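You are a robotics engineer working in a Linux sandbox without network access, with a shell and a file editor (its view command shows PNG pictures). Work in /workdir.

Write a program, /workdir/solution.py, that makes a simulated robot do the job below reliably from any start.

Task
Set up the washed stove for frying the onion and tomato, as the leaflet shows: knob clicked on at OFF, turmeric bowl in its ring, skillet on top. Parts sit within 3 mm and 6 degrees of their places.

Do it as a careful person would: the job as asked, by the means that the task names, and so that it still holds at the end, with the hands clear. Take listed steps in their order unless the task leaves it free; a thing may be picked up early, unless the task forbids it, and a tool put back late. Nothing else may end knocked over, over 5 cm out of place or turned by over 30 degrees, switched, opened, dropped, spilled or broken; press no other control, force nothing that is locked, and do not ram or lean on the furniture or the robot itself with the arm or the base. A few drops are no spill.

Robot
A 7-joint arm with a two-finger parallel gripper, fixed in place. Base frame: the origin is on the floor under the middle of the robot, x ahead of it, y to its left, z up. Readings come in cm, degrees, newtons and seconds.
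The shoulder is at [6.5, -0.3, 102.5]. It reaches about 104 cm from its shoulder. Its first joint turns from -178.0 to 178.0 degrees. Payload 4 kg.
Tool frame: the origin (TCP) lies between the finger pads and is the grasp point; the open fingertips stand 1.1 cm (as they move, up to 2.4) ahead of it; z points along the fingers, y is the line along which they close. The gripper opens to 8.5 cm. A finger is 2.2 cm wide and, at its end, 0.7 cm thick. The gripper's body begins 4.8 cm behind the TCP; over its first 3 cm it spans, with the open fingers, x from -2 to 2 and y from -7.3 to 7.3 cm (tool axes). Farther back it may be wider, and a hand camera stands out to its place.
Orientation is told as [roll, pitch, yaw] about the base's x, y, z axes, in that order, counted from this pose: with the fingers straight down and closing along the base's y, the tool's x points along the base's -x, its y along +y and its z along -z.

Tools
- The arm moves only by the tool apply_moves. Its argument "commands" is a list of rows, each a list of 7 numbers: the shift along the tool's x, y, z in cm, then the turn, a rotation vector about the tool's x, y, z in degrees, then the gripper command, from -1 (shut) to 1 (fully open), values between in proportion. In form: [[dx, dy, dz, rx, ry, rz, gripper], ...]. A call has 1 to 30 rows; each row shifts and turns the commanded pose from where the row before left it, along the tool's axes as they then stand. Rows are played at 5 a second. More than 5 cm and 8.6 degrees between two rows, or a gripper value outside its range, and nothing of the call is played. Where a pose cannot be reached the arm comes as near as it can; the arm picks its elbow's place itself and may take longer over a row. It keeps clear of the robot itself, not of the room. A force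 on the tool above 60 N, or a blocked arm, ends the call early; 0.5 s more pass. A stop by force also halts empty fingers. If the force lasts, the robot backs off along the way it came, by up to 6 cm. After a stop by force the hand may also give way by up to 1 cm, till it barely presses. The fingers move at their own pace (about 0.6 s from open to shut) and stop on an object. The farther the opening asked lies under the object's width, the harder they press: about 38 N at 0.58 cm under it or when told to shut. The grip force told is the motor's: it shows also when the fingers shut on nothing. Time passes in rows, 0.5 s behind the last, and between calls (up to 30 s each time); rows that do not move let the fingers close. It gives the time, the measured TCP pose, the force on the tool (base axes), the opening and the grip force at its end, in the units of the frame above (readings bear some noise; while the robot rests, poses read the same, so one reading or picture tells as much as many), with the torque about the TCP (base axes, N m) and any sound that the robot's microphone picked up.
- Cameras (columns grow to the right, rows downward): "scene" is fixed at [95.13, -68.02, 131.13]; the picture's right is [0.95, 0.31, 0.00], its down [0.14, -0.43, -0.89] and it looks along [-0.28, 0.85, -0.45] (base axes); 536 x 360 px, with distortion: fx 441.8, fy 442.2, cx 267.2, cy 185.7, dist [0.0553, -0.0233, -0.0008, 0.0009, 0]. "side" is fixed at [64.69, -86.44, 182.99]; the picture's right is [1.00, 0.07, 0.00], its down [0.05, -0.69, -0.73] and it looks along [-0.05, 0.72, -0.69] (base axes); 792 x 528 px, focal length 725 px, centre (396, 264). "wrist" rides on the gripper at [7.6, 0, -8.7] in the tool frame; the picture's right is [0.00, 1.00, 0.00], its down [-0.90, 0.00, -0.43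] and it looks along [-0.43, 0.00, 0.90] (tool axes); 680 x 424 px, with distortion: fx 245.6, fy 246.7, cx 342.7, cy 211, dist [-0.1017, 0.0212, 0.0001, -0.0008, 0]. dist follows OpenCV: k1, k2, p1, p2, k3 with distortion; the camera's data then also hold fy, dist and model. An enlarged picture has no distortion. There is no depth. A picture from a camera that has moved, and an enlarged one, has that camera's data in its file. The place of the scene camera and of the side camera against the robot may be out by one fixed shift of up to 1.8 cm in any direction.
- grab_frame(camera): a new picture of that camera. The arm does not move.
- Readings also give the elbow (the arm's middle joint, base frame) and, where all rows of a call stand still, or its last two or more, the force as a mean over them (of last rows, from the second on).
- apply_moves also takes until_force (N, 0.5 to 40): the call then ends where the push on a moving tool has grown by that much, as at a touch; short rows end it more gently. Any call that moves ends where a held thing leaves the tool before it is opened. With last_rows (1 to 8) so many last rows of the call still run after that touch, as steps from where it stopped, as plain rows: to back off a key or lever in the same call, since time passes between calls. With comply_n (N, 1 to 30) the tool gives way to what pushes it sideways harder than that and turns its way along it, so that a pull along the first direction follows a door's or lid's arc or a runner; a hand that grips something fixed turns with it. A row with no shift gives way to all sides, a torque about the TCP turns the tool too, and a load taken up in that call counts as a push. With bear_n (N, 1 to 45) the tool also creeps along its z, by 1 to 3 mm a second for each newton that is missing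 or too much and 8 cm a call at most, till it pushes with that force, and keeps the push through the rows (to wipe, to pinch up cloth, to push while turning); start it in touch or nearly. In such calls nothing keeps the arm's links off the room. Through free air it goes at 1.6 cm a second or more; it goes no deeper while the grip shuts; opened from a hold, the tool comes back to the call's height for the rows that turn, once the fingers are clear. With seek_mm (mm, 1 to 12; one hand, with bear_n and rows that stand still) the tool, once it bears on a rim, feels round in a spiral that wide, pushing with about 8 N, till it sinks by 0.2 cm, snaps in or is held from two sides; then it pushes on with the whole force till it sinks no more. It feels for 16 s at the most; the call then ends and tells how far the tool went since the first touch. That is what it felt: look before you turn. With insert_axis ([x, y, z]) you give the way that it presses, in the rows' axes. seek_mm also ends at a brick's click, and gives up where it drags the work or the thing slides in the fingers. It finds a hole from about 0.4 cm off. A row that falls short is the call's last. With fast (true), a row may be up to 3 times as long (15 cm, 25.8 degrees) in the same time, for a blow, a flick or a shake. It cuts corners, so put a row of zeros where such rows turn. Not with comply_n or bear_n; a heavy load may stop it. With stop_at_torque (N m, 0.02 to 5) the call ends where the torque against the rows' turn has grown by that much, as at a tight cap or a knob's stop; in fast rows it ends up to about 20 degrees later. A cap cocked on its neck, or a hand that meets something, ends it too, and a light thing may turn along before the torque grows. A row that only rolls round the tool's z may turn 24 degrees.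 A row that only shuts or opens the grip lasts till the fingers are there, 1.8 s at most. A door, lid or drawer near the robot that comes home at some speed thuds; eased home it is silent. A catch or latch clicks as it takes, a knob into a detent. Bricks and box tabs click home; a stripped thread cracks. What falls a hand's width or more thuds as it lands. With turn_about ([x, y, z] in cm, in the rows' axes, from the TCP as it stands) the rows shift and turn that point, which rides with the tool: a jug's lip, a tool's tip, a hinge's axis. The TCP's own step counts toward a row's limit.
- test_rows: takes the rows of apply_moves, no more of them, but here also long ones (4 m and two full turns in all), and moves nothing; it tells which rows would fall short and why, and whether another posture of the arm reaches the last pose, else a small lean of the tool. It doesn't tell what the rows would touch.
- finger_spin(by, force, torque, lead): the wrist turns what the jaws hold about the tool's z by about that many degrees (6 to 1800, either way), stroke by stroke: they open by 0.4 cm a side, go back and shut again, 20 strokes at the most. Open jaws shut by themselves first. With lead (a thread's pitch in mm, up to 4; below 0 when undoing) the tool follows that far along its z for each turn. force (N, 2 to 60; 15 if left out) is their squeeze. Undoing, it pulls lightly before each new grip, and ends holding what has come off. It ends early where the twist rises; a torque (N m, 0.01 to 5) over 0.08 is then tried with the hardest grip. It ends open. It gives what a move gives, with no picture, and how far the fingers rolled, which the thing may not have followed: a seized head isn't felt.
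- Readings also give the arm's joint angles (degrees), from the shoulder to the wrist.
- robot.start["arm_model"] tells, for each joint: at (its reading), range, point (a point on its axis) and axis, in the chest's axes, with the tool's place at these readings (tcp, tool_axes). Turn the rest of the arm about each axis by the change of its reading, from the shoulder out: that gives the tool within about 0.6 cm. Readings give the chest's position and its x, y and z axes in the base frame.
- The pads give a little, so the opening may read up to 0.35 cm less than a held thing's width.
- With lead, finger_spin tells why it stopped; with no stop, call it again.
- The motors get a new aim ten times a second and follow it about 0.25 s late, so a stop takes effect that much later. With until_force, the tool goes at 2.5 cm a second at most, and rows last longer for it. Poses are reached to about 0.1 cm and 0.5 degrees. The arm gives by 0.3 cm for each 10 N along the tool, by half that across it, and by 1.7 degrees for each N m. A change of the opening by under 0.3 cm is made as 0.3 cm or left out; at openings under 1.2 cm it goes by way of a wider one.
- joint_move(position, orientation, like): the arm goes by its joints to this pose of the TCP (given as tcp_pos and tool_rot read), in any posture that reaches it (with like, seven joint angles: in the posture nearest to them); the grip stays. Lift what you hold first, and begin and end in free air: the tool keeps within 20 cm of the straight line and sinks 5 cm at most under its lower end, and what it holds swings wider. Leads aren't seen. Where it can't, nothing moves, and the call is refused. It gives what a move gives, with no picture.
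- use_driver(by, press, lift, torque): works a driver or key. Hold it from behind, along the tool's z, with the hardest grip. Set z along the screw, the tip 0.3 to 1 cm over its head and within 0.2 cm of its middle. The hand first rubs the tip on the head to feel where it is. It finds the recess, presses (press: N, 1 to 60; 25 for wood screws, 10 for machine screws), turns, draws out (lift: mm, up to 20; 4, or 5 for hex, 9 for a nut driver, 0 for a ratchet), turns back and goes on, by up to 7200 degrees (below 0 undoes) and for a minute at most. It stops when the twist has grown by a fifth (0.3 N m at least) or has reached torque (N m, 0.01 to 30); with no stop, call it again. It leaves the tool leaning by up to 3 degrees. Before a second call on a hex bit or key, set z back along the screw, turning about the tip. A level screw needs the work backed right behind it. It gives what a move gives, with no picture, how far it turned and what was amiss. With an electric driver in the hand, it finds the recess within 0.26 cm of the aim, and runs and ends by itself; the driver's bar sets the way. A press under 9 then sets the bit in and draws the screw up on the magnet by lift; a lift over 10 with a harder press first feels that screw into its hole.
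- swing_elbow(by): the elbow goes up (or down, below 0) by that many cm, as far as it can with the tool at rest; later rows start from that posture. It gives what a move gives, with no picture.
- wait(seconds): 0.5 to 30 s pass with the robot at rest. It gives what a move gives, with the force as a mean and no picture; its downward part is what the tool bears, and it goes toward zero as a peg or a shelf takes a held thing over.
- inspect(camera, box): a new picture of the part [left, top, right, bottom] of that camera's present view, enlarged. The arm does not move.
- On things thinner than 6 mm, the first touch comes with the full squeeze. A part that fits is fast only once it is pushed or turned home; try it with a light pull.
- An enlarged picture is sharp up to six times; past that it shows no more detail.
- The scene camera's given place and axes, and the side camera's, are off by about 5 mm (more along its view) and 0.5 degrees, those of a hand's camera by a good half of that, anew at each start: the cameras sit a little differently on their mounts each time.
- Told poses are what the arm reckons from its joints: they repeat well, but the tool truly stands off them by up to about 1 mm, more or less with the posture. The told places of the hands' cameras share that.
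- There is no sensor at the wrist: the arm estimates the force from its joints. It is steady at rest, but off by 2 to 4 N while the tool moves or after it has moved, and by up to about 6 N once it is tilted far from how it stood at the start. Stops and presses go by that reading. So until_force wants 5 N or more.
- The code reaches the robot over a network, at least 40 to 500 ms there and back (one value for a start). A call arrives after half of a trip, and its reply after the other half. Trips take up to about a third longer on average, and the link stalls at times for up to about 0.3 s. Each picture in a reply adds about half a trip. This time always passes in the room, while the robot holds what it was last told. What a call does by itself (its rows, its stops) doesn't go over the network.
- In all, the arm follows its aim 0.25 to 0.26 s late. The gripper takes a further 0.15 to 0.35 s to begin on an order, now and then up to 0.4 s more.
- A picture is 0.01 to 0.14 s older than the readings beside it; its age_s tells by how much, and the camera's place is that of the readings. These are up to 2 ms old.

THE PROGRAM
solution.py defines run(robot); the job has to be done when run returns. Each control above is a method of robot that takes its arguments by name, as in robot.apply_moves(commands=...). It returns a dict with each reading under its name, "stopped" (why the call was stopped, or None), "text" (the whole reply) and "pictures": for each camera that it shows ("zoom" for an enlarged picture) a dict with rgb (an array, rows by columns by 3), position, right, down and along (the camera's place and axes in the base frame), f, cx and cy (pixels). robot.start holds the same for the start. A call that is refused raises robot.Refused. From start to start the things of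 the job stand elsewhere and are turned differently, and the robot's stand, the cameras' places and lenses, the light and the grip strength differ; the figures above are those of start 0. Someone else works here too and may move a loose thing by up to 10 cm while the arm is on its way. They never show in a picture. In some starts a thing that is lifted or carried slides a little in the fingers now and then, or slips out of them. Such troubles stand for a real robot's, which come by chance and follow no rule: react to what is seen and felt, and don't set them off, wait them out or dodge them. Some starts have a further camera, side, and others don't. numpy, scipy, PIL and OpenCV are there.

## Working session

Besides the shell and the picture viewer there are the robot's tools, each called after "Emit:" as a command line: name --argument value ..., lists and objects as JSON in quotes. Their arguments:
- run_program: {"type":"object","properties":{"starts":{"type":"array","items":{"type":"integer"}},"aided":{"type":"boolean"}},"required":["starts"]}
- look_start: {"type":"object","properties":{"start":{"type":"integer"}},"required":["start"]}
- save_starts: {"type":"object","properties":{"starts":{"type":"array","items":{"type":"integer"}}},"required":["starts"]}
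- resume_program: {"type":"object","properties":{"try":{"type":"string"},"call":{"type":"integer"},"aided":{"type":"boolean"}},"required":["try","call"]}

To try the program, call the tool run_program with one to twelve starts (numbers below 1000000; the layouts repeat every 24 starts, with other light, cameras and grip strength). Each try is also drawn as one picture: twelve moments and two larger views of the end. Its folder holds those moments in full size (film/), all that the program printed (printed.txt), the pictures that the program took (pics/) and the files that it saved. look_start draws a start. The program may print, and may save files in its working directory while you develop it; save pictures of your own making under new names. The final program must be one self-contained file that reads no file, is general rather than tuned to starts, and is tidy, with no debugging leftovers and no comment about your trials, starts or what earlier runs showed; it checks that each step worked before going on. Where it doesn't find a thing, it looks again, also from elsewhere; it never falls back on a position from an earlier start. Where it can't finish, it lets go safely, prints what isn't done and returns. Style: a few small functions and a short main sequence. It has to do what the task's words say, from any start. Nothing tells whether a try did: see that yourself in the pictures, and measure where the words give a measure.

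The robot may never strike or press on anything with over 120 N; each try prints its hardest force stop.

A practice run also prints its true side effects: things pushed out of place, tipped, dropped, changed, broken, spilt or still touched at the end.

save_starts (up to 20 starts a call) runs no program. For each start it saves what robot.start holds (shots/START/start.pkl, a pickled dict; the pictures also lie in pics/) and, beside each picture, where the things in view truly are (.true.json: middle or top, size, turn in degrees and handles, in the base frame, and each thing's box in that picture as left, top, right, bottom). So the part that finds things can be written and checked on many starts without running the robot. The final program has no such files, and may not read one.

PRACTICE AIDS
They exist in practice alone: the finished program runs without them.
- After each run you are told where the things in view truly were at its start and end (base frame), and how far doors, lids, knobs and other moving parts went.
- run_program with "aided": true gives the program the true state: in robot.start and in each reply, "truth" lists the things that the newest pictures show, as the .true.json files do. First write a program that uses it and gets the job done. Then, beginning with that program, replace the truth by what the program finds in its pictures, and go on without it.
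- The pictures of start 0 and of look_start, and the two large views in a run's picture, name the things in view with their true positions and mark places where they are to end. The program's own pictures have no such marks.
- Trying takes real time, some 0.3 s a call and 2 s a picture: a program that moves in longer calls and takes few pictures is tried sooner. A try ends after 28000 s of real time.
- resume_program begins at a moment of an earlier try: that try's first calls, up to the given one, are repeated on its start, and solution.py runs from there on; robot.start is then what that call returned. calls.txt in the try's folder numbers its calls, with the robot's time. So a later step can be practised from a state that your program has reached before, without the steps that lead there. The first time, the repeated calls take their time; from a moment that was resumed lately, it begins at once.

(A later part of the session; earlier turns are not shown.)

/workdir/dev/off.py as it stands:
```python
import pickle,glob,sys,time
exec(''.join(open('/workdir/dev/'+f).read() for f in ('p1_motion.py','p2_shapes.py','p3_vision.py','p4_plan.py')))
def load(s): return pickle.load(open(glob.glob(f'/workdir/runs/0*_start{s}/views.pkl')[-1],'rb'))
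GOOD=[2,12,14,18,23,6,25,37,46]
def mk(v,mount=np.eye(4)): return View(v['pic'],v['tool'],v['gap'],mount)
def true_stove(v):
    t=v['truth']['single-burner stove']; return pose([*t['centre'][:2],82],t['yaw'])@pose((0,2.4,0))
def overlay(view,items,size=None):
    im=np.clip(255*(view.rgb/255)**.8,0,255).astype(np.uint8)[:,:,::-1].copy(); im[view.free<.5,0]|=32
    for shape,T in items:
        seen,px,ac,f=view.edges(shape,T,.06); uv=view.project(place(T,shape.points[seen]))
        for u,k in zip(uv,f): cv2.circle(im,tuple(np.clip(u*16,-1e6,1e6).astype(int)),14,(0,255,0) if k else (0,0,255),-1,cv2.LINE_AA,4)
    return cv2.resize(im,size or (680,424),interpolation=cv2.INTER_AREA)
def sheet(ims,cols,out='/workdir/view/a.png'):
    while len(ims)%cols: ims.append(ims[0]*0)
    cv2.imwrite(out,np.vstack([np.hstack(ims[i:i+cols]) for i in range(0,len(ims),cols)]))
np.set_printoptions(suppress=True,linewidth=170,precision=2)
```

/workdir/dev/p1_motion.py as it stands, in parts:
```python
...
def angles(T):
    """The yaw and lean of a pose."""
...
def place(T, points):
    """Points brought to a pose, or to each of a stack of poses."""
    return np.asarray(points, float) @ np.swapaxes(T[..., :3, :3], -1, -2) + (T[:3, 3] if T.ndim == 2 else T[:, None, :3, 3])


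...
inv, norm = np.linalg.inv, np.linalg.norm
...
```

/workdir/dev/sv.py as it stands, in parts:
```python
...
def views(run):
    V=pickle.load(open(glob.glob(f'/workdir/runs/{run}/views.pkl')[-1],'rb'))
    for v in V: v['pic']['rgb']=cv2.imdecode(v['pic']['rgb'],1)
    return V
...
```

```bash
cd /workdir/dev && cat p5_job.py p9_debug.py; cat sm.py sv.py ed.py
```

```text
# ---------------------------------------------------------------- looking

LOOKOUTS = [(32, 0), (-34, -4), (0, -20), (-40, 6), (30, -14), (-30, -16), (48, -6), (-52, -6), (0, 4)]


def camera_pose(point, distance, heading, slant=0):
    """The tool pose whose camera looks at a point from a distance, slanting towards the heading."""
    tool = pose(yaw=heading, lean=(0, -CAMERA_LEAN - slant)) @ DOWN
    return shifted(tool, point - place(tool @ CAMERA, (0, 0, distance)))


class Scene:
    """What the hand camera has found: its own mount, the stove, and where each part was last seen."""

    def __init__(self, arm):
        self.arm, self.mount, self.stove, self.table_tint = arm, np.eye(4), None, 0
        self.places, self.seated = {}, []
        self.whole = View(arm.robot.start["pictures"]["wrist"], arm.tool, None, self.mount)
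        self.camera = inv(arm.tool) @ self.whole.told

    def look(self, points, margin=1.0, hand=False):
        """A picture, enlarged to show the points and a margin round them; the hand is masked unless wanted."""
        arm, size = self.arm, np.array(self.whole.free.shape[::-1])
        around = np.reshape(points, (-1, 1, 3)) + margin * np.r_[circle(1, 0, 12), circle(0.6, 0.8, 6)]
        pixels = np.clip(self.whole.project(around.reshape(-1, 3), arm.tool @ self.camera @ self.mount), 0, size)
        half = size / 2 * max(*np.ptp(pixels, axis=0) / size, 1 / 6)
        middle = np.clip((pixels.min(0) + pixels.max(0)) / 2, half, size - half)
        if half[0] > 0.45 * size[0]:
            reply = arm.robot.grab_frame(camera="wrist")
        else:
            reply = arm.robot.inspect(camera="wrist", box=np.r_[middle - half, middle + half].astype(int).tolist())
        return View(*reply["pictures"].values(), arm.tool, None if hand else arm.gap, self.mount)

    def aim(self, point, distance, heading, slant=0):
        self.arm.travel(self.arm.drawn_in(camera_pose(point, distance, heading, slant)))

    def find_stove(self):
        """Look round for the stove, beginning where the room's camera points."""
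        arm, room = self.arm, self.arm.robot.start["pictures"]["scene"]
        middle = room["position"] + np.multiply(room["along"], (TABLE + 8 - room["position"][2]) / room["along"][2])
        for bearing in arm.bearing(middle) + np.array([0, 30, -30, 60, -60]):
            arm.unfold(bearing)
            view = self.look([*arm.tool[:2, 3], TABLE], 45)
            for _, T in Plan(view, 0).likely(STOVE, TABLE + 8):
                self.stove = locate_level(view, STOVE, T)
                if agreement(view, STOVE, self.stove) > 0.5 and self.measure_stove():
                    return True
        return False

    def measure_stove(self):
        """View the stove from several sides, to learn its exact place and the camera's mount."""
        views, ahead = [], angles(self.stove)[0] + 90
        for spot, distance, turn, slant in (((0, -12), 36, 0, 0), ((7, -8), 27, 70, -20), ((-7, -8), 26, -100, -20),
                                            ((0, -9), 28, -10, -40), ((3, -10), 24, 0, -15)):
            self.aim(place(self.stove, (*spot, 0)), distance, ahead + turn, slant)
            views.append(self.look(place(self.stove, STOVE.points)))
        hand = self.look(place(self.arm.tool, FINGERS.points), hand=True)
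        mount, self.stove = calibrate(views, hand, self.stove)
        self.mount = mount
        for view in views:
            view.camera = view.told @ mount
        beside = views[0].project(place(self.stove, [[(x, y, -8) for x in (-22, -19, 19, 22) for y in range(-14, 10)]]))
        self.table_tint = tint(np.median(sample(views[0].rgb, beside)[sample(views[0].free, beside) > 0.5], axis=0))
        return np.median([agreement(view, STOVE, self.stove) for view in views]) > 0.6

    def survey(self, spot, wanted=None):
        """Look down on a spot and note the loose parts round it; gives those that were seen."""
        ahead = self.stove[:3, 1]
        self.aim(np.r_[spot[:2], TABLE] - 5 * ahead, 37, angles(self.stove)[0] + 90)
        view = self.look([*spot[:2], TABLE], 24)
        plan, seen = Plan(view, self.table_tint), []
        for shape in (STOVE, *self.seated):
            plan.rub_out(shape, self.places.get(shape, self.stove))
        cells = place(inv(self.stove), plan.cells)
        levels = ((self.stove[2, 3], on_stove(cells)),
                  (self.stove[2, 3] - 8, ~on_stove(cells) & (abs(cells[..., 1] + 8) < 36)))
        for part in (part for part in SEARCH_ORDER if part not in self.seated):
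            likely = sorted((c for level in levels for c in plan.likely(part, *level)), key=lambda c: -c[0])
            guesses = [T for score, T in likely[:3] if score > 0.25]
            if part in self.places and self.places[part][2, 3] > TABLE + 4:
                guesses.insert(0, self.places[part])
            if any(self.confirm(view, part, T, part is wanted) for T in guesses):
                plan.rub_out(part, self.places[part])
                seen.append(part)
        return seen

    def confirm(self, view, part, T, wanted):
        """Note the part's place if it lies near T; unless it is known there and not wanted, look closer first."""
        T = locate_loose(view, part, T)
        if not recognised(view, part, T, 0.5):
            return False
        if wanted or norm((T - self.places.get(part, pose()))[:3, 3]) > 0.8:
            view = self.look(place(T, part.points), 1.5)
            T = locate_loose(view, part, T)
            if not recognised(view, part, T):
                return False
            self.places[part] = T
        return True

    def find(self, part, attempt):
        """Look for a part where it was last seen, then from other places."""
        spots = np.roll([place(self.stove, (*spot, 0)) for spot in LOOKOUTS], -attempt, axis=0)
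        if part in self.places:
            aside = 4 * min(attempt, 1) * np.array([np.cos(2 * attempt), np.sin(2 * attempt), 0])
            spots = [self.places[part][:3, 3] + aside, *spots]
        return any(part in self.survey(spot, part) for spot in spots)

    def ground(self, without=None):
        return Ground(self.stove, {part: T for part, T in self.places.items() if part is not without})

    def in_hand(self, part, held):
        """The part's pose in the tool frame, which was last held; None if it is no longer there."""
        arm = self.arm
        if not grips_something(arm):
            return None
        view = self.look(place(arm.tool @ held, part.points))
        T = locate(view, part, arm.tool @ held, (0.8, 0.3, 0.8, 10, 15, 10), arm.tool)
        return inv(arm.tool) @ T if agreement(view, part, T) > 0.4 else held

    def offset(self, part):
        """How the part lies off its seat, seen from close by together with the stove; None if it isn't seen there."""
        seat = self.stove @ part.seat
        self.aim(place(seat, (0, 0, part.height)), 18 + 1.4 * part.radius, angles(self.stove)[0] + 90, 3 * part.radius - 30)
        view = self.look(place(self.stove, STOVE.points))
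        for other in (*self.seated, part):
            view.hide(place(self.stove @ other.seat, other.round.cloud))
        seat_in_view = fit(view, STOVE, self.stove, (0.1, 0.1, 0.05, 0.1, 0.1, 0.2), (0.25, 0.15, 0.1, 0.06)) @ part.seat
        view = self.look(place(seat, part.points), 1.5)
        T = locate_resting(view, part, seat_in_view)
        if not recognised(view, part, T):
            return None
        self.places[part] = seat @ inv(seat_in_view) @ T
        return step_of(inv(seat_in_view) @ T)


def locate_loose(view, part, T):
    """Fit a part that lies near T, turned in any way; on the stove it need not be level."""
    T = locate_level(view, part, T)
    return locate_resting(view, part, T) if T[2, 3] > TABLE + 4 else T


def recognised(view, part, T, share=0.7):
    """Whether the picture shows most of the part at T, and bears out this share of its edges."""
    return view.shows(place(T, part.points)) > 0.7 and agreement(view, part, T) > share


def is_home(off):
    return off is not None and norm(off[:2]) < 0.25 and off[2] < 0.3 and norm(off[3:5]) < 3.5 and abs(off[5]) < 4


def grips_something(arm):
    return arm.gap > 0.08


# ---------------------------------------------------------------- handling

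def backed(tool, by):
    return tool @ pose((0, 0, -by))


def pick(arm, scene, part, grip):
    """Grip the part; gives its pose in the tool frame, or None if that failed."""
    T = scene.places[part]
    if not arm.travel(backed(T @ grip.tool, 4), grip.opening):
        return None
    view = scene.look(place(T, part.points), 1.5)
    T = locate_resting(view, part, T)
    if agreement(view, part, T) < 0.68:
        return None
    scene.places[part], tool = T, T @ grip.tool
    arm.move(backed(tool, 2.5), speed=8)
    arm.settle(backed(tool, 2.5))
    if arm.move(tool, speed=2.5, touch=10):
        arm.jaws(0)
        if grips_something(arm) and abs(arm.gap + 0.1 - grip.width) < 0.45:
            return inv(arm.tool) @ T
    let_go(arm, grip)
    return None


def carry(arm, ground, part, held, target):
    """Bring the part to above the target, keeping it low over whatever is in the way."""
    end = shifted(target @ inv(held), (0, 0, part.entry + 1.2))
    load = np.vstack([place(held, part.cloud[::5] * (1, 1, 0)), hand_cloud(arm.gap)])
    course = np.linspace(arm.course(arm.tool), arm.course(end), 3 + int(arm.miss(end) / 1.8))
    way = [pose(q[:3], q[3], q[4:]) @ DOWN for q in course]
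    needed = np.array([tool[2, 3] - ground.room(tool, load)[1] + 1.2 for tool in way])
    steps = np.arange(len(way))
    heights = (needed - 3 * abs(steps[:, None] - steps)).max(1)
    way = [arm.drawn_in(shifted(tool, (0, 0, height - tool[2, 3]))) for tool, height in zip(way, heights)]
    return arm.move(shifted(arm.tool, (0, 0, 1)), speed=5) and arm.move(*way, end, speed=18)


def line_up(arm, scene, part, held, target):
    """Hold the part just over the target; gives its pose in the tool frame, or None if it is lost."""
    for lift in (1.2, 0.6, 0.3):
        held = scene.in_hand(part, held)
        if held is None:
            break
        above = shifted(target @ inv(held), (0, 0, part.entry + lift))
        sideways = norm((arm.tool @ held - target)[:2, 3])
        arm.move(above, speed=5)
        arm.settle(above)
        if lift < 1 and sideways < 0.1:
            break
    return held


def put(arm, part, held, target, final):
    """Lower the part onto the target, and work it home if that is its seat; True if it went all the way."""
    def height():
        return (arm.tool @ held - target)[2, 3] - max(part.drop, 0)

    arm.snapped = False
    arm.move(shifted(target @ inv(held), (0, 0, part.drop)), speed=0.8, touch=7)
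    if final and height() > 0.4:
        arm.feel_in()
    if final and part.push and height() < 0.6:
        arm.press(part.push)
    return height() < 0.5 and (arm.snapped or not part.push)


def set_down(arm, held):
    """Lower whatever is still in the fingers till it rests."""
    if grips_something(arm):
        arm.move(shifted(arm.tool, (0, 0, TABLE - (arm.tool @ held)[2, 3])), speed=2, touch=7)


def let_go(arm, grip):
    """Open the fingers and draw them out along themselves."""
    arm.jaws(min(grip.opening, grip.width + 1.6))
    arm.move(arm.drawn_in(backed(arm.tool, 4)), speed=6)


def bring(arm, scene, part):
    """Take the part from where it was seen to its seat, or to where it can be gripped better; True if to its seat."""
    ground = scene.ground(without=part)
    grip, target, final = choose(arm, ground, part, scene.stove, scene.places[part]) or (None,) * 3
    held = grip and pick(arm, scene, part, grip)
    if held is None:
        return False
    lined_up = line_up(arm, scene, part, held, target) if carry(arm, ground, part, held, target) else None
    if lined_up is None:
        set_down(arm, held)
    home = lined_up is not None and put(arm, part, lined_up, target, final)
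    T = arm.tool @ (held if lined_up is None else lined_up)
    scene.places[part] = T if grips_something(arm) else shifted(T, (0, 0, -ground.room(T, part.cloud)[0]))
    let_go(arm, grip)
    return home and final


def set_part(arm, scene, part):
    """Bring one part to its seat; True once it is seen to be there."""
    for attempt in range(8):
        if not scene.find(part, attempt):
            return False
        if bring(arm, scene, part) and is_home(scene.offset(part)):
            scene.seated.append(part)
            return True
    return False


def run(robot):
    arm = Arm(robot)
    scene = Scene(arm)
    if scene.find_stove():
        for spot in LOOKOUTS[:6]:
            if len(scene.places) < len(PARTS):
                scene.survey(place(scene.stove, (*spot, 0)))
        for part in PARTS:
            if not set_part(arm, scene, part):
                break
    arm.travel(arm.drawn_in(shifted(arm.tool, (0, 0, 10))))
    left = [part.name for part in PARTS if part not in scene.seated]
    print("Not in place: " + ", ".join(left) if left else "The stove is set up.")


# ======== development logging
import pickle, time
np.set_printoptions(suppress=True, linewidth=170, precision=2)
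LOG = []; JOINTS = []; TRUTH = {}; VIEWS = []; CTX = ['']
def _tp(shape):
    n = {'skillet': 'onion skillet', 'stove': 'single-burner stove'}.get(shape.name, shape.name)
    if n not in TRUTH: return None
    t = TRUTH[n]; T = pose([*t['centre'][:2], t['foot_top_z'][0]], t['yaw'])
    if n == 'onion skillet': T = T @ pose((-7.25, 0, 0))
    if n == 'pronged stand': T = T @ pose(yaw=45)
    if n == 'single-burner stove': T = T @ pose((0, 2.4, 8))
    return T
def _err(shape, T):
    R = _tp(shape)
    if R is None or T is None: return ''
    n = {'skillet': 'onion skillet', 'stove': 'single-burner stove'}.get(shape.name, shape.name)
    return f"err {(T - R)[:3, 3]} yaw {wrap(angles(T)[0] - angles(R)[0], shape.period) if shape.period else 0:.1f} truetilt {TRUTH[n]['tilt']}"
def log(*a): LOG.append(__import__('re').sub(r' +', ' ', ' '.join(map(str, a)).replace('array', '').replace('np.float64', '').replace('[ ', '[')))
class Spy:
    def __init__(s, r): s.r = r; s.start = r.start; s.Refused = r.Refused; s.n = 0; s.t = 0
    def __getattr__(s, k):
        def f(**kw):
            o = getattr(s.r, k)(**kw); s.n += 1; s.t = o.get('time_s', s.t)
            for t in o.get('truth') or []: TRUTH[t['name']] = t
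            snd = o.get('heard')
            st = str(o.get('stopped') or '').replace('stopped in ', '').replace('the force on the tool changed by as much as was asked', 'touch').split(';')[0]
            if 'out of reach' in o['text']: st += ' SHORT ' + o['text'].split('as far as the arm can')[1][:80]
            if st or snd: log(f'    #{s.n} {st[:90]} F={o.get("ft_force")}', snd or '')
            if 'joint angles' in o:
                j = np.array(o['joint angles'])
                if (abs(j) > [168, 120, 165, 141, 165, 113, 165]).any(): log(f'    #{s.n} JOINTS', j)
                JOINTS.append((s.n, j))
            return o
        return f
_look = Scene.look
def look(self, *a, **k):
    v = _look(self, *a, **k); v.i = len(VIEWS)
    VIEWS.append(dict(name=CTX[0], pic=v.lens, tool=v.tool, gap=self.arm.gap, truth=dict(TRUTH), mount=self.mount, stove=self.stove, n=self.arm.robot.n, fits=[], places={p.name: T for p, T in self.places.items()}, seated=[p.name for p in self.seated]))
    return v
Scene.look = look
_fit = fit; _locate = locate; DEPTH = [0]
def fit(view, shape, T, *a, **k):
    r = _fit(view, shape, T, *a, **k)
    if VIEWS and not DEPTH[0]: VIEWS[-1]['fits'].append((shape.name, T, r, agreement(view, shape, r)))
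    return r
def locate(view, shape, T, *a, **k):
    DEPTH[0] = 1; r = _locate(view, shape, T, *a, **k); DEPTH[0] = 0
    VIEWS[view.i]['fits'].append((shape.name, T, r, agreement(view, shape, r)))
    return r
def _last(): f = max(VIEWS[-1]['fits'] or [(0, 0, np.eye(4), 0)], key=lambda f: f[3]); return f"v{len(VIEWS) - 1} q={f[3]:.2f}/{len(VIEWS[-1]['fits'])}", f[2]
def wrapm(cls, name, after):
    old = getattr(cls, name) if cls else globals()[name]
    def new(*a, **k):
        prev = CTX[0]; CTX[0] = name + ':' + ''.join(x.name for x in a if isinstance(x, Shape))
        r = old(*a, **k); after(r, *a, **k); CTX[0] = prev
        return r
    if cls: setattr(cls, name, new)
    else: globals()[name] = new
wrapm(Scene, 'find_stove', lambda r, s: log('stove', r, _err(STOVE, s.stove), 'mount', step_of(s.mount)))
wrapm(Scene, 'survey', lambda r, s, *a: log(f'  #{s.arm.robot.n} survey v{len(VIEWS) - 1}', [p.name.split()[-1][:4] + (f'!{norm((s.places[p] - _tp(p))[:3, 3]):.1f}' if _tp(p) is not None and norm((s.places[p] - _tp(p))[:3, 3]) > .5 else '') for p in r]))
wrapm(None, 'choose', lambda r, arm, g, p, S, T: log(p.name.upper(), f't={arm.robot.t:.0f}', r and f'final={r[2]} twist {arm.twist(T @ r[0].tool):.0f}>{arm.twist(r[1] @ r[0].tool):.0f} tilt {np.degrees(np.arccos(min(1, -r[0].tool[2, 2]))):.0f}'))
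wrapm(None, 'pick', lambda r, arm, s, p, g: log(f'  #{arm.robot.n} pick', r is not None, _last()[0], f'gap {arm.gap:.2f}', _err(p, _last()[1]), 'vs plan', r is not None and step_of(r @ g.tool)))
wrapm(None, 'carry', lambda r, arm, *a: log(f'  #{arm.robot.n} carry', r, f'gap {arm.gap:.2f}'))
wrapm(Scene, 'in_hand', lambda r, s, p, h: log(f'  #{s.arm.robot.n} hand', r is not None and (_last()[0], step_of(inv(h) @ r), _err(p, s.arm.tool @ r))))
wrapm(None, 'put', lambda r, arm, p, h, T, f: log(f'  #{arm.robot.n} put', r, step_of(inv(T) @ arm.tool @ h), 'F', arm.reply['ft_force']))
def _seat(r, s, p):
    t = _tp(p); S = _tp(STOVE)
    log(f'  #{s.arm.robot.n} seated', bool(is_home(r)), _last()[0], step_of(inv(VIEWS[-2]['fits'][-1][2] @ p.seat) @ _last()[1]), 'stove', step_of(inv(s.stove) @ VIEWS[-2]['fits'][-1][2])[:3], '| true', t is not None and S is not None and (place(inv(S @ p.seat), t[:3, 3]), p.period and round(wrap(angles(t)[0] - angles(S @ p.seat)[0], p.period), 1)))
wrapm(Scene, 'offset', _seat)
_run = run
for _n in ('feel_in', 'press'): wrapm(Arm, _n, lambda r, a, *x, _n=_n: log(f'  #{a.robot.n}', _n, a.reply['ft_force'], a.reply.get('the tool went since the first touch')))
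def run(robot):
    for t in robot.start.get('truth') or []: TRUTH[t['name']] = t
    spy = Spy(robot)
    try: _run(spy)
    except BaseException:
        import traceback; log(traceback.format_exc()); print(traceback.format_exc()[-600:])
    finally:
        log('calls', spy.n, 'time', spy.t)
        open('log.txt', 'w').write('\n'.join(LOG) + '\n')
        for v in VIEWS: v['pic'] = dict(v['pic'], rgb=cv2.imencode('.png', v['pic']['rgb'])[1])
        pickle.dump(JOINTS, open('joints.pkl', 'wb'))
        pickle.dump(VIEWS, open('views.pkl', 'wb'))
import sys,glob,re
for a in sys.argv[1:]:
  for d in sorted(glob.glob(f'/workdir/runs/{a}*'),key=lambda d:int(d.split('start')[1])):
    L=open(d+'/log.txt').read().split('\n'); o=d.split('/')[-1]+': '
    for l in L:
        if l.startswith('stove'): o+=l.split('truetilt')[0][6:]
        elif re.match(r'[A-Z]{3}',l) and 't=' in l: o+=' |'+l.split(' t=')[0].split()[-1][:4].lower().replace('ring',l[0].lower()+'ring')+('~' if 'final=False' in l else 'NONE' if 'None' in l else '')
        elif ' pick False' in l: o+=' PICKFAIL'
        elif ' carry False' in l: o+=' CARRYFAIL'+l.split()[0]
        elif ' hand False' in l: o+=' LOST'
        elif 'feel_in' in l: o+=' feel'
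        elif 'thud' in l: o+=' THUD'
        elif 'SHORT' in l: o+=' SHORT'
        elif 'JOINTS' in l: o+=' J'
        elif 'Traceback' in l: o+=' CRASH'
        elif ' seated ' in l:
            m=re.search(r'true \(\(\[(.*?)\]',l); t=[float(x) for x in m.group(1).split(',')] if m else None
            e=[float(x) for x in re.search(r'\[(.*?)\]',l).group(1).split()]
            o+=(' ' if 'True' in l else ' NOT ')+f'{(e[0]**2+e[1]**2)**.5*100:.0f}'+(f'/{(t[0]**2+t[1]**2)**.5*100:.0f}' if t else '')
        elif l.startswith('calls'): o+=' || '+l
    print(re.sub(r'( J| SHORT)+',lambda m:m.group(1),o))
from off import *
SH={p.name:p for p in PARTS+[STOVE]}
def views(run):
    V=pickle.load(open(glob.glob(f'/workdir/runs/{run}/views.pkl')[-1],'rb'))
    for v in V: v['pic']['rgb']=cv2.imdecode(v['pic']['rgb'],1)
    return V
def show(v,size=(680,424),label=''):
    w=mk(v,v['mount']); best={}
    for n,T0,T,q in v['fits']:
        if n in SH and (n not in best or q>=best[n][1] or SH[n].period and best[n][2]): best[n]=(T,q,n not in best)
    im=overlay(w,[(SH[n],b[0]) for n,b in best.items()],size); cv2.putText(im,label+v['name'],(4,14),0,.45,(255,255,255),1); return im
if __name__=='__main__':
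    ims=[]; n=sum(a.isdigit() for a in sys.argv[1:]); size=(680,424) if n<=6 else (453,282)
    for a in sys.argv[1:]:
        if not a.isdigit(): V=views(a[1:])
        else: ims.append(show(V[int(a)],size,a+' '))
    sheet(ims,min(n,2) if n<=6 else 3 if n<=9 else 4)
def sub(f,a,b):
    s=open(f).read(); assert s.count(a)==1,(f,a,s.count(a)); open(f,'w').write(s.replace(a,b))
def cut(f,a,b,new):
    s=open(f).read(); assert s.count(a)==1,(f,a,s.count(a)); i=s.index(a); j=s.index(b,i+1) if b else len(s); open(f,'w').write(s[:i]+new+s[j:])
P1,P2,P3,P4,P5,P9='p1_motion.py p2_shapes.py p3_vision.py p4_plan.py p5_job.py p9_debug.py'.split()
```

```bash
cd /workdir/dev && python3 sm.py 019; ls ../runs/019_start1; for s in 1 10 12; do echo "== $s"; grep -A16 -m1 'GAS KNOB' ../runs/019_start$s/log.txt | cut -c1-220; done
```

```text
019_start1: True err [0.08 0.05 0.08] yaw 0.2  |dring 11/10 |head feel 6/0 |fring 10/0 |spre 12/10 |stan PICKFAIL |stan 5/10 |knob~ |knob feel |knob feel |knob feel |knob~ PICKFAIL |knob~ PICKFAIL |knob feel |knob feel || calls 353 time 647.2
019_start7: True err [0.04 0.1 0.05] yaw -0.3  |dring 2/8 |head 2/8 |fring 4/8 |spre 7/16 |stan 2/7 |knob 18/8 |bowl 4/14 |skil 14/5 || calls 252 time 395.9
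019_start8:  JTrue err [-0.02 0.24 0.04] yaw 0.1  |dring 5/10 |head THUD CARRYFAIL#69 || calls 97 time 201.6
019_start9: True err [0.11 -0.08 0.02] yaw -0.5  CRASH || calls 26 time 43.3
019_start10: True err [-0.31 0.01 -0.15] yaw -0.1  |dring 9/14 |head 2/14 |fring 11/14 |spre 1/14 |stan 18/28 |knob~ |knob feel |knob feel |knob feel |knob feel |knob feel |knob feel |knob~ || calls 383 time 667.6
019_start11: True err [-0.03 0.01 0.06] yaw -0.2  |dring 8/0 |head PICKFAIL |head 6/10 |fring CARRYFAIL#101 |fring 2/0 |spre CARRYFAIL#143 |spre CARRYFAIL#159 CRASH || calls 173 time 320.9
019_start12: True err [0.11 -0.05 -0.02] yaw -0.7  |dring PICKFAIL |dring 7/13 |head feel 3/4 |fring 6/13 |spre 11/13 |stan 2/4 |knob feel |knob feel |knob feel |knob feel |knob feel |knob feel |knob feel |knob feel || calls 486 time 863.1
019_start13: True err [0.13 0.11 0.1 ] yaw -0.5  |dring 3/10 |head feel 9/10 |fring 10/10 |spre 6/10 |stan CARRYFAIL#159 || calls 188 time 395.3
calls.txt
film
film.png
joints.pkl
log.txt
pics
printed.txt
solution.py
views.pkl
== 1
GAS KNOB t=297 final=False twist 58>-25 tilt 0
 #186 pick True v60 q=0.88/1 gap 3.70 err [0. -0.07 0.18] yaw 0.9 truetilt 0 vs plan [0.07 -0.02 -0.05 0.07 0.32 -0.04]
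 #189 carry True gap 3.70
 #190 hand ('v61 q=0.83/1', ([0.18, 0.11, 0.11, 0.21, 0.53, -0.47]), 'err [0.1 0.11 0.27] yaw 0.6 truetilt 1')
 #193 hand ('v62 q=0.94/1', ([0.04, 0.01, 0.06, 0.12, 0.56, -0.16]), 'err [0.16 0.11 0.3 ] yaw -0.1 truetilt 0')
 #197 row 14: touch F=[0.3, -0.6, 1.5] 
 #198 put False [-0.05 -0.06 0.29 -0.3 0.07 -0.1 ] F [0.1, -0.5, 1.1]
 #204 survey v64 ['bowl', 'knob']
GAS KNOB t=340 final=True twist 65>27 tilt 0
 #211 pick True v65 q=0.88/1 gap 1.12 err [-0.01 0.03 0.22] yaw 0.6 truetilt 0 vs plan [-0.07 0.03 0.03 -0.21 0.12 0.09]
 #213 carry True gap 1.09
 #214 hand ('v66 q=0.86/1', ([-0.06, 0.09, 0.01, 0.4 , -0.04, -0.81]), 'err [0.04 0.07 0.24] yaw -0.7 truetilt 0')
 #217 hand ('v67 q=0.88/1', ([0.05, -0. , 0. , -0.09, -0.06, 0.18]), 'err [0.06 0.05 0.27] yaw -0.7 truetilt 1')
 #221 row 8: touch F=[-0.5, -1.0, 0.8] 
 #223 feel_in [3.5, 1.9, 6.3] [-0.05, -0.37, -0.03]
 #223 put False [0.26 -0.21 1.18 1.12 -0.45 -1.1 ] F [3.5, 1.9, 6.3]
 #230 survey v69 ['bowl', 'knob!1.5']
== 10
GAS KNOB t=257 final=False twist 28>-9 tilt 5
 #173 pick True v56 q=0.87/1 gap 3.74 err [-0.08 -0.05 -0.03] yaw -0.8 truetilt 0 vs plan [0.02 -0.03 0.04 -0.05 0.04 0.32]
 #175 carry True gap 3.74
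 #176 hand ('v57 q=0.87/1', ([0.02, -0.07, 0.07, 0.34, -0.35, 0.48]), 'err [-0.15 -0.02 -0.01] yaw 0.2 truetilt 0')
 #180 hand ('v58 q=0.83/1', ([-0.05, 0.01, 0.01, -0.05, 0.12, 0.07]), 'err [-0.18 -0.06 0.06] yaw -0.2 truetilt 0')
 #184 row 15: touch F=[0.2, 0.4, 1.3] 
 #185 put False [0.02 -0.07 0.19 -0.13 0.06 -0.19] F [0.2, 0.5, 1.1]
 #191 survey v60 ['bowl', 'knob']
GAS KNOB t=294 final=True twist 52>29 tilt 0
 #196 pick True v61 q=0.88/1 gap 1.09 err [-0.08 0.01 -0.02] yaw 0.0 truetilt 0 vs plan [0.01 0.01 -0.05 0.2 0.3 0.07]
 #198 carry True gap 1.09
 #199 hand ('v62 q=0.89/1', ([-0.08, -0.02, 0.06, 0.16, -0.03, -0.5 ]), 'err [-0.21 0.03 0.09] yaw -0.6 truetilt 1')
 #203 hand ('v63 q=0.90/1', ([-0.04, 0. , -0.03, -0.16, 1.05, 1.57]), 'err [-0.22 0.09 0.05] yaw 1.2 truetilt 0')
 #207 row 9: touch F=[0.5, -0.5, -0.2] 
 #209 feel_in [3.6, -1.9, 8.2] [-0.19, -0.05, -0.04]
 #209 put False [0.03 -0.13 1.15 0.29 -1.08 -0.73] F [3.6, -1.9, 8.2]
 #216 survey v65 ['bowl', 'knob!1.5']
== 12
GAS KNOB t=313 final=True twist 46>26 tilt 0
 #186 pick True v68 q=0.88/1 gap 1.13 err [0.05 -0.12 0.12] yaw 0.6 truetilt 0 vs plan [-0.03 -0.02 0.03 0.15 0.05 -0.01]
 #189 carry True gap 1.13
 #190 hand ('v69 q=0.82/1', ([-0.01, 0.17, -0.03, 0.43, 0.83, -0.76]), 'err [0.03 0.06 0.17] yaw -0.9 truetilt 1')
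 #194 hand ('v70 q=0.84/1', ([0.02, -0.01, 0.02, -0.08, -0.42, -0.48]), 'err [0.06 -0.03 0.2 ] yaw -0.9 truetilt 1')
 #198 row 8: touch F=[0.4, 1.1, 2.1] 
 #200 feel_in [-6.1, -1.1, 7.7] [0.17, 0.13, -0.09]
 #200 put False [0.04 0.21 1.12 -0.21 -0.42 -1.72] F [-6.1, -1.1, 7.7]
 #207 survey v72 ['bowl']
 #211 survey v75 []
 #214 survey v77 ['bowl', 'knob!1.2']
GAS KNOB t=387 final=True twist 11>26 tilt 0
 #220 pick True v78 q=0.85/1 gap 1.13 err [0.34 -0.29 0.97] yaw -1.1 truetilt 23 vs plan [0.02 0.03 -0.02 0.08 0.02 -0.08]
 #222 carry True gap 1.08
 #223 hand ('v79 q=0.80/1', ([0.01, -0.06, -0.02, -0.09, 0.08, 0.51]), 'err [-0.04 0.05 0.15] yaw 0.8 truetilt 1')
 #227 hand ('v80 q=0.88/1', ([-0.03, 0.01, 0.01, -0. , -0.15, -0.1 ]), 'err [-0.02 0.03 0.15] yaw 0.9 truetilt 1')
 #229 row 9: touch F=[0.1, 0.0, 1.4] 
```

View /workdir/start0/pics/000_scene.png

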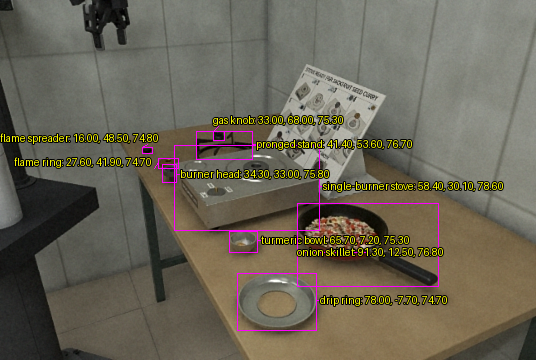

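```bash
cd /workdir/dev && cat off.py; python3 sv.py r019_start1 66 67 r019_start10 62 63 r019_start12 69 70
```

```text
import pickle,glob,sys,time
exec(''.join(open('/workdir/dev/'+f).read() for f in ('p1_motion.py','p2_shapes.py','p3_vision.py','p4_plan.py')))
def load(s): return pickle.load(open(glob.glob(f'/workdir/runs/0*_start{s}/views.pkl')[-1],'rb'))
GOOD=[2,12,14,18,23,6,25,37,46]
def mk(v,mount=np.eye(4)): return View(v['pic'],v['tool'],v['gap'],mount)
def true_stove(v):
    t=v['truth']['single-burner stove']; return pose([*t['centre'][:2],82],t['yaw'])@pose((0,2.4,0))
def overlay(view,items,size=None):
    im=np.clip(255*(view.rgb/255)**.8,0,255).astype(np.uint8)[:,:,::-1].copy(); im[view.free<.5,0]|=32
    for shape,T in items:
        seen,px,ac,f=view.edges(shape,T,.06); uv=view.project(place(T,shape.points[seen]))
        for u,k in zip(uv,f): cv2.circle(im,tuple(np.clip(u*16,-1e6,1e6).astype(int)),14,(0,255,0) if k else (0,0,255),-1,cv2.LINE_AA,4)
    return cv2.resize(im,size or (680,424),interpolation=cv2.INTER_AREA)
def sheet(ims,cols,out='/workdir/view/a.png'):
    while len(ims)%cols: ims.append(ims[0]*0)
    cv2.imwrite(out,np.vstack([np.hstack(ims[i:i+cols]) for i in range(0,len(ims),cols)]))
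np.set_printoptions(suppress=True,linewidth=170,precision=2)
```

View /workdir/view/a.png

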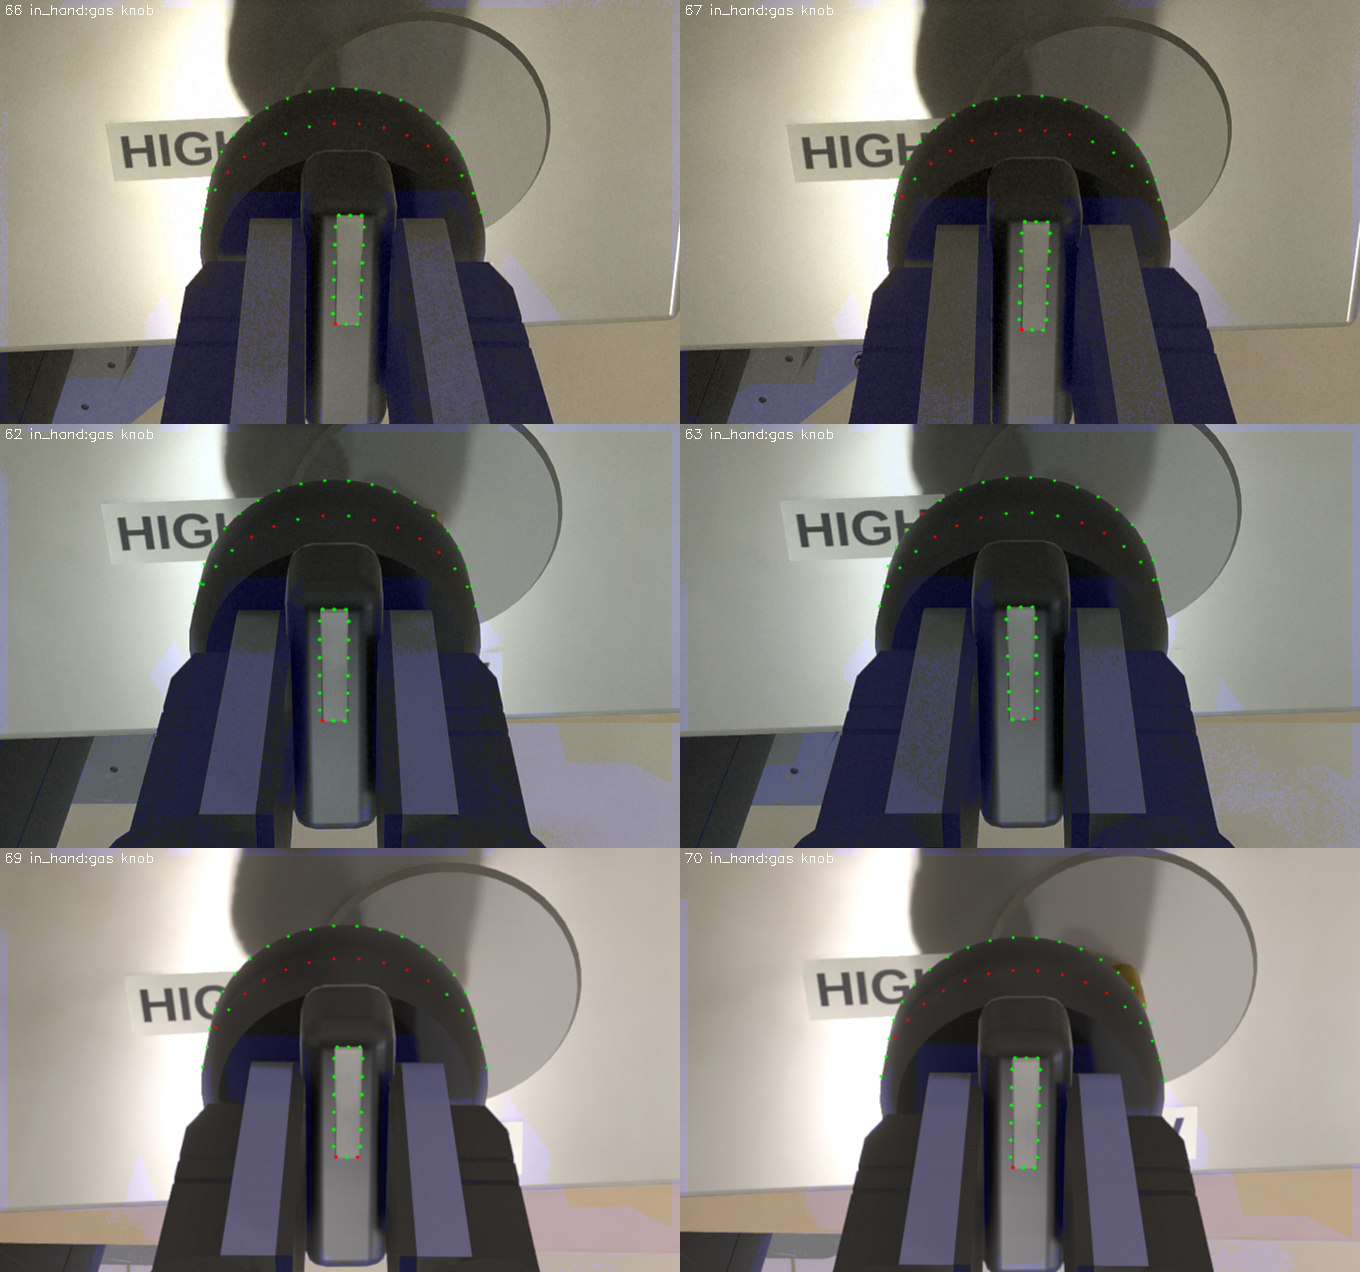

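```bash
cd /workdir/dev && cat > t17.py <<'E'
from off import *
for d in sorted(glob.glob('/workdir/runs/01[89]_start*')):
    V=pickle.load(open(d+'/views.pkl','rb')); last=None; o=[]
    for i,v in enumerate(V):
        if 'single-burner stove' not in v['truth']: continue
        T=true_stove(v); q=np.r_[T[:2,3],angles(T)[0]]
        if last is not None and abs(q-last).max()>0.25: o.append(f"v{i} #{v['n']} {v['name']} {q-last}")
        last=q
    print(d[-12:],o[:4])
E
python3 t17.py
```

```text
s/018_start1 []
s/018_start2 []
s/018_start3 []
s/018_start4 []
s/018_start5 []
s/018_start6 []
s/019_start1 ['v66 #214 in_hand:gas knob [-0.02 -0.79  4.  ]']
/019_start10 ['v62 #199 in_hand:gas knob [ 0.11 -0.71  3.  ]']
/019_start11 []
/019_start12 ['v69 #190 in_hand:gas knob [ 0.31 -0.92  3.  ]']
/019_start13 []
s/019_start7 []
s/019_start8 []
s/019_start9 []
```

```bash
cd /workdir/dev && for s in 9 11; do echo == $s; grep -v '^ *\^' ../runs/019_start$s/log.txt | tail -22 | cut -c1-170 | grep -v '^ *File\|return\|= old\|r = '; tail -3 ../runs/019_start$s/calls.txt | cut -c1-200; done; grep -n -B1 -A3 "left the tool" ../runs/01[89]*/log.txt | grep "left the tool" | cut -c1-150
```

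```text
== 9
 ~~~~~~~~^^^^^^^^^^^^^^^^^^^^^^^^^^^^^^^^^^^^^^^^^^^^^^^^^^^^^^^^^^^^^^^^^^^^
 self.arm.travel(self.arm.drawn_in(camera_pose(point, distance, heading, slant)))
 ~~~~~~~~~~~~~~~^^^^^^^^^^^^^^^^^^^^^^^^^^^^^^^^^^^^^^^^^^^^^^^^^^^^^^^^^^^^^^^^^
 ~~~~~~~~~^^^^^^^^^^^^^^^^^^^^^^
 reply = self.play(rows[i:i + 30], **guard)
 ~~~~~~~~~~~~~~~~~~~~~~^^^^^^^^^^^^^^^^^^^^^^^^^^^^^^
 o = getattr(s.r, k)(**kw); s.n += 1; s.t = o.get('time_s', s.t)
 ~~~~~~~~~~~~^^
Refused: row 7 steps farther than a row can; nothing moved

calls 26 time 43.3
24 46.3 s inspect
25 47.3 s inspect
26 48.3 s inspect
== 11
 ~~~~~~~~^^^^^^^^^^^^^^^^^^^^^^^^^^^^^^^^^^^^^^^^^^^^^^^^^^^^^^^^^^^^^^^^^^^^
 self.arm.travel(self.arm.drawn_in(camera_pose(point, distance, heading, slant)))
 ~~~~~~~~~~~~~~~^^^^^^^^^^^^^^^^^^^^^^^^^^^^^^^^^^^^^^^^^^^^^^^^^^^^^^^^^^^^^^^^^
 ~~~~~~~~~^^^^^^^^^^^^^^^^^^^^^^
 reply = self.play(rows[i:i + 30], **guard)
 ~~~~~~~~~~~~~~~~~~~~~~^^^^^^^^^^^^^^^^^^^^^^^^^^^^^^
 o = getattr(s.r, k)(**kw); s.n += 1; s.t = o.get('time_s', s.t)
 ~~~~~~~~~~~~^^
Refused: row 11 steps farther than a row can; nothing moved

calls 173 time 320.9
171 319.7 s apply_moves
172 320.9 s wait
173 321.1 s inspect
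../runs/018_start2/log.txt:52: #160 row 15: the held thing left the tool F=[0.8, -0.2, 1.5] 
../runs/018_start3/log.txt:75: #222 row 9: the held thing left the tool F=[3.2, -1.5, 0.5] 
../runs/018_start5/log.txt:31: #90 row 5: the held thing left the tool F=[0.4, 0.6, 0.4] 
../runs/018_start5/log.txt:62: #186 row 10: the held thing left the tool F=[-1.0, 0.6, 0.7] thud
../runs/019_start11/log.txt:27: #100 row 2: the held thing left the tool F=[0.6, -0.8, -0.9] 
../runs/019_start11/log.txt:41: #142 row 16: the held thing left the tool F=[1.3, -0.3, 0.7] 
../runs/019_start11/log.txt:46: #158 row 7: the held thing left the tool F=[0.3, -0.2, 2.2] 
../runs/019_start13/log.txt:46: #158 row 14: the held thing left the tool F=[1.4, 1.9, -0.5] 
../runs/019_start8/log.txt:18: #68 row 6: the held thing left the tool F=[0.3, 1.3, -0.4] 
```

```bash
cd /workdir/dev && cat > t18.py <<'E'
from off import *
import json
for run,part,call in (('019_start8','burner head',68),('019_start11','flame ring',100),('019_start11','flame spreader',142),('019_start11','flame spreader',158),('019_start13','pronged stand',158),('018_start2','',160),('018_start3','',222),('018_start5','',90),('018_start5','',186)):
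    V=pickle.load(open(f'/workdir/runs/{run}/views.pkl','rb'))
    i=max(k for k,v in enumerate(V) if v['n']<call)
    part=part or V[i]['name'].split(':')[1]
    S=true_stove(V[i])
    def st(v):
        t=v['truth'].get(part); return t and (place(inv(S),t['centre']),t['tilt'])
    print(run,part,'before',st(V[i]),'after',[st(v) for v in V[i+1:i+4]][-1], 'tool',place(inv(S),V[i]['tool'][:3,3]))
E
python3 t18.py; sed -n 64,72p ../runs/019_start8/calls.txt | cut -c1-200; ls ../runs/019_start8/film
```

```text
019_start8 burner head before (array([-19.53, -15.28,  -6.2 ]), 0) after (array([   1.6 , -259.29,  -80.  ]), 54) tool [-19.64 -15.28   0.5 ]
019_start11 flame ring before (array([-19.8 ,  -9.19,  -7.3 ]), 0) after (array([-19.3 ,  -8.55,  -7.3 ]), 0) tool [-19.95  -9.17  -1.4 ]
019_start11 flame spreader before (array([-50.35, -10.89,  -7.2 ]), 0) after (array([-31.89,  -6.85,  -7.2 ]), 0) tool [-50.38 -10.79  -0.87]
019_start11 flame spreader before (array([-31.89,  -6.85,  -7.2 ]), 0) after (array([-24.89,  -6.36,  -6.5 ]), 90) tool [-31.86  -6.78  -0.82]
019_start13 pronged stand before (array([-24.96,   2.34,  -5.3 ]), 0) after (array([-19.94,   8.49,  -1.2 ]), 29) tool [-21.04  -2.17   2.13]
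018_start2 gas knob before (array([-44.84, -10.39,  -6.7 ]), 0) after (array([ -0.05, -13.57,   3.6 ]), 1) tool [-44.53 -10.87  -1.33]
018_start3 skillet before None after None tool [28.95 -7.52 16.15]
018_start5 flame ring before (array([-30.33, -15.34,  -7.3 ]), 0) after (array([0., 0., 4.]), 0) tool [-30.39 -15.72  -1.68]
018_start5 gas knob before (array([-40.23,  -9.12,  -6.7 ]), 0) after (array([  8.2, -14.7,   3.8]), 0) tool [-40.26  -9.35  -1.61]
64 112.7 s apply_moves
65 115.0 s apply_moves
66 117.0 s apply_moves
67 118.0 s apply_moves
68 119.7 s apply_moves
69 120.8 s wait
70 122.4 s apply_moves
71 124.4 s apply_moves
72 125.7 s apply_moves
00_0s.png
01_19s.png
02_37s.png
03_53s.png
04_68s.png
05_82s.png
06_99s.png
07_110s.png
08_124s.png
09_142s.png
10_182s.png
11_202s.png
```

View /workdir/runs/019_start8/film.png

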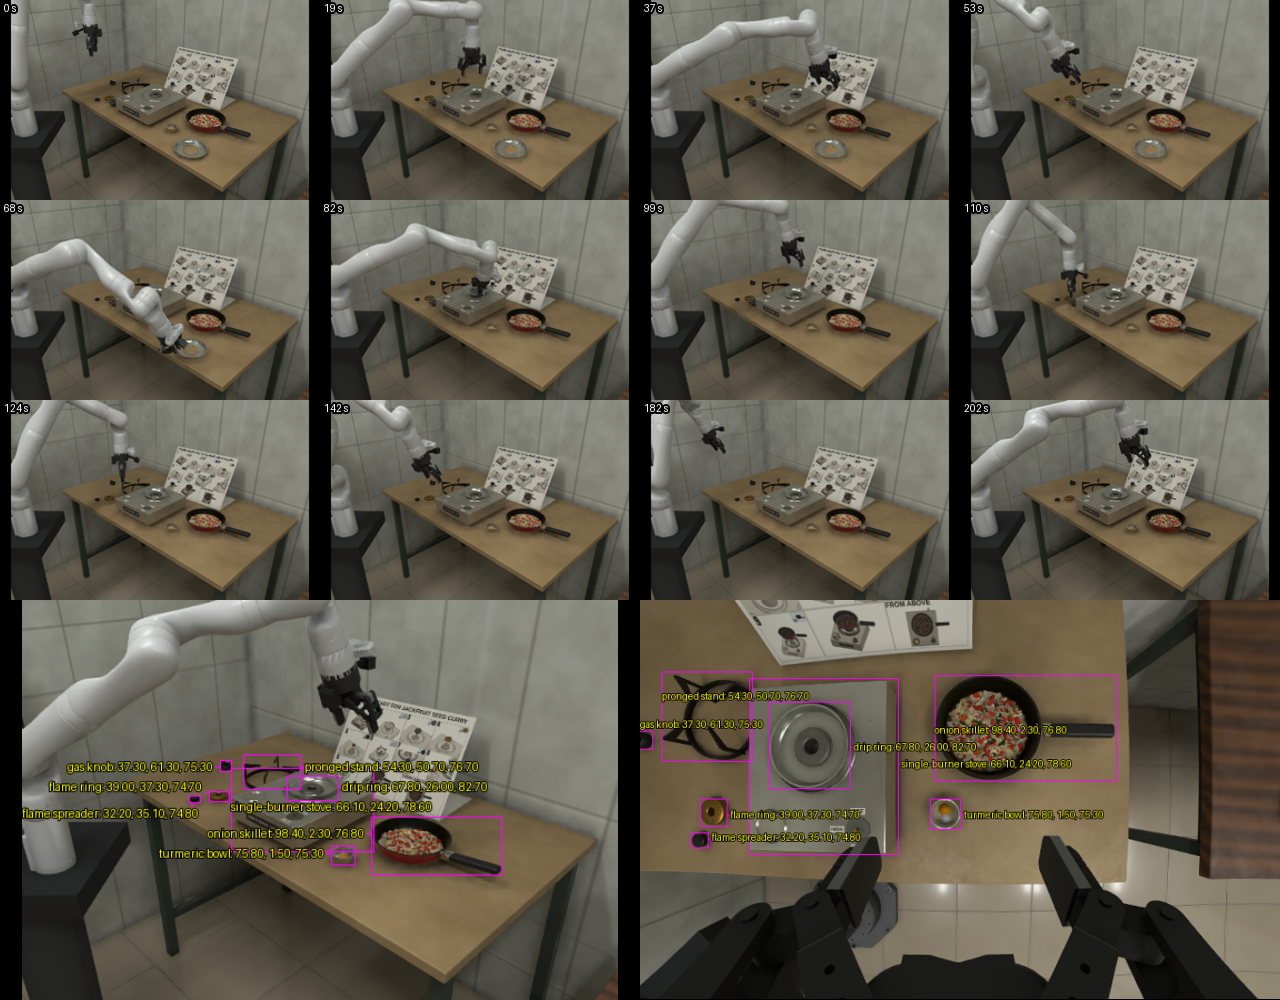

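```bash
cd /workdir/dev && grep -B3 -A2 "pick False" ../runs/019_start{11,12}/log.txt ../runs/018*/log.txt | cut -c9-190;  grep -m1 -B3 -A2 "pick False" ../runs/019_start1/log.txt | cut -c1-190; cat > t19.py <<'E'
from off import *
for d in sorted(glob.glob('/workdir/runs/01[89]_start*')):
    V=pickle.load(open(d+'/views.pkl','rb')); last={}; o=[]; held=set()
    for i,v in enumerate(V):
        for n,t in v['truth'].items():
            q=np.array(t['centre'])
            if n in last and n not in held and norm(q-last[n])>0.35: o.append(f"v{i} #{v['n']} {v['name']} {n} {q-last[n]}")
            last[n]=q
        if v['name'].startswith('pick:'): held.add(v['name'][5:].replace('skillet','onion skillet'))
    print(d[-12:],o[:4])
E
python3 t19.py
```

```text
019_start11/log.txt- #53 seated True v24 q=0.92/1 [-0.08 0. 0.09 -0.3 -0.12 -0. ] stove [0.02 -0.01 -0. ] | true (([0., 0., 0.]), 0)
019_start11/log.txt- #56 survey v26 ['stan', 'ring', 'head', 'knob', 'spre']
019_start11/log.txt-BURNER HEAD t=104 final=True twist 2>0 tilt 0
019_start11/log.txt: #58 pick False v27 q=0.01/2 gap 7.64 err [3.79 -9.61 0.92] yaw 0.0 truetilt 0 vs plan False
019_start11/log.txt- #62 survey v29 ['stan', 'ring', 'head', 'knob', 'spre']
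019_start11/log.txt-BURNER HEAD t=117 final=True twist -3>0 tilt 0

019_start12/log.txt- #38 survey v23 ['stan', 'ring', 'head', 'knob', 'spre']
019_start12/log.txt- #43 survey v26 ['skil', 'ring', 'bowl']
019_start12/log.txt-DRIP RING t=86 final=True twist -0>-22 tilt 32
019_start12/log.txt: #45 pick False v27 q=0.23/2 gap 1.29 err [-2.53 5.79 2.23] yaw 0.0 truetilt 0 vs plan False
019_start12/log.txt- #50 survey v30 ['ring', 'bowl']
019_start12/log.txt-DRIP RING t=101 final=True twist -19>20 tilt 32

018_start1/log.txt- #265 put False [0.44 -0.36 0.58 0.02 -0.42 -1.42] F [3.1, 1.9, 2.6]
018_start1/log.txt- #270 survey v61 ['skil!0.6']
018_start1/log.txt-SKILLET t=469 final=True twist 8>9 tilt 22
018_start1/log.txt: #272 pick False v62 q=0.53/6 gap 2.01 err [-0.82 1.7 1.89] yaw -2.6 truetilt 0 vs plan False
018_start1/log.txt- #275 survey v63 ['skil!0.7']
018_start1/log.txt-SKILLET t=478 final=True twist 10>9 tilt 22

018_start1/log.txt- #385 survey v90 ['skil!0.7']
018_start1/log.txt-SKILLET t=640 final=True twist 22>20 tilt 22
018_start1/log.txt- #389 row 7: touch F=[-1.3, 0.8, 1.1] 
018_start1/log.txt: #392 pick False v91 q=0.61/6 gap 1.95 err [0.25 -0.22 0.51] yaw -0.3 truetilt 0 vs plan False
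018_start1/log.txt- #394 survey v92 ['skil']
018_start1/log.txt-SKILLET t=656 final=True twist 4>9 tilt 22
 #145 seated True v47 q=1.00/1 [0.1 0.06 0.07 -0.02 -0.01 0. ] stove [0.01 -0.03 -0.03] | true (([0.07, 0.07, 0. ]), 0)
 #149 survey v49 ['stan', 'knob']
PRONGED STAND t=244 final=True twist 31>-31 tilt 0
 #151 pick False v50 q=0.09/2 gap 2.41 err [3.4 -4.71 0.79] yaw -0.6 truetilt 0 vs plan False
 #155 survey v52 ['stan']
PRONGED STAND t=257 final=True twist 27>-31 tilt 0
s/018_start1 []
s/018_start2 []
s/018_start3 []
s/018_start4 []
s/018_start5 []
s/018_start6 []
s/019_start1 ['v50 #151 pick:pronged stand pronged stand [-3.9  4.2  0. ]', 'v66 #214 in_hand:gas knob single-burner stove [ 0.1 -0.9  0. ]']
/019_start10 ['v62 #199 in_hand:gas knob single-burner stove [ 0.2 -0.8  0. ]']
/019_start11 ['v27 #58 pick:burner head burner head [-3.7  8.5  0. ]']
/019_start12 ['v27 #45 pick:drip ring drip ring [ 4.7 -7.4  0. ]', 'v69 #190 in_hand:gas knob single-burner stove [ 0.4 -1.   0. ]']
/019_start13 []
s/019_start7 []
s/019_start8 []
s/019_start9 []
```

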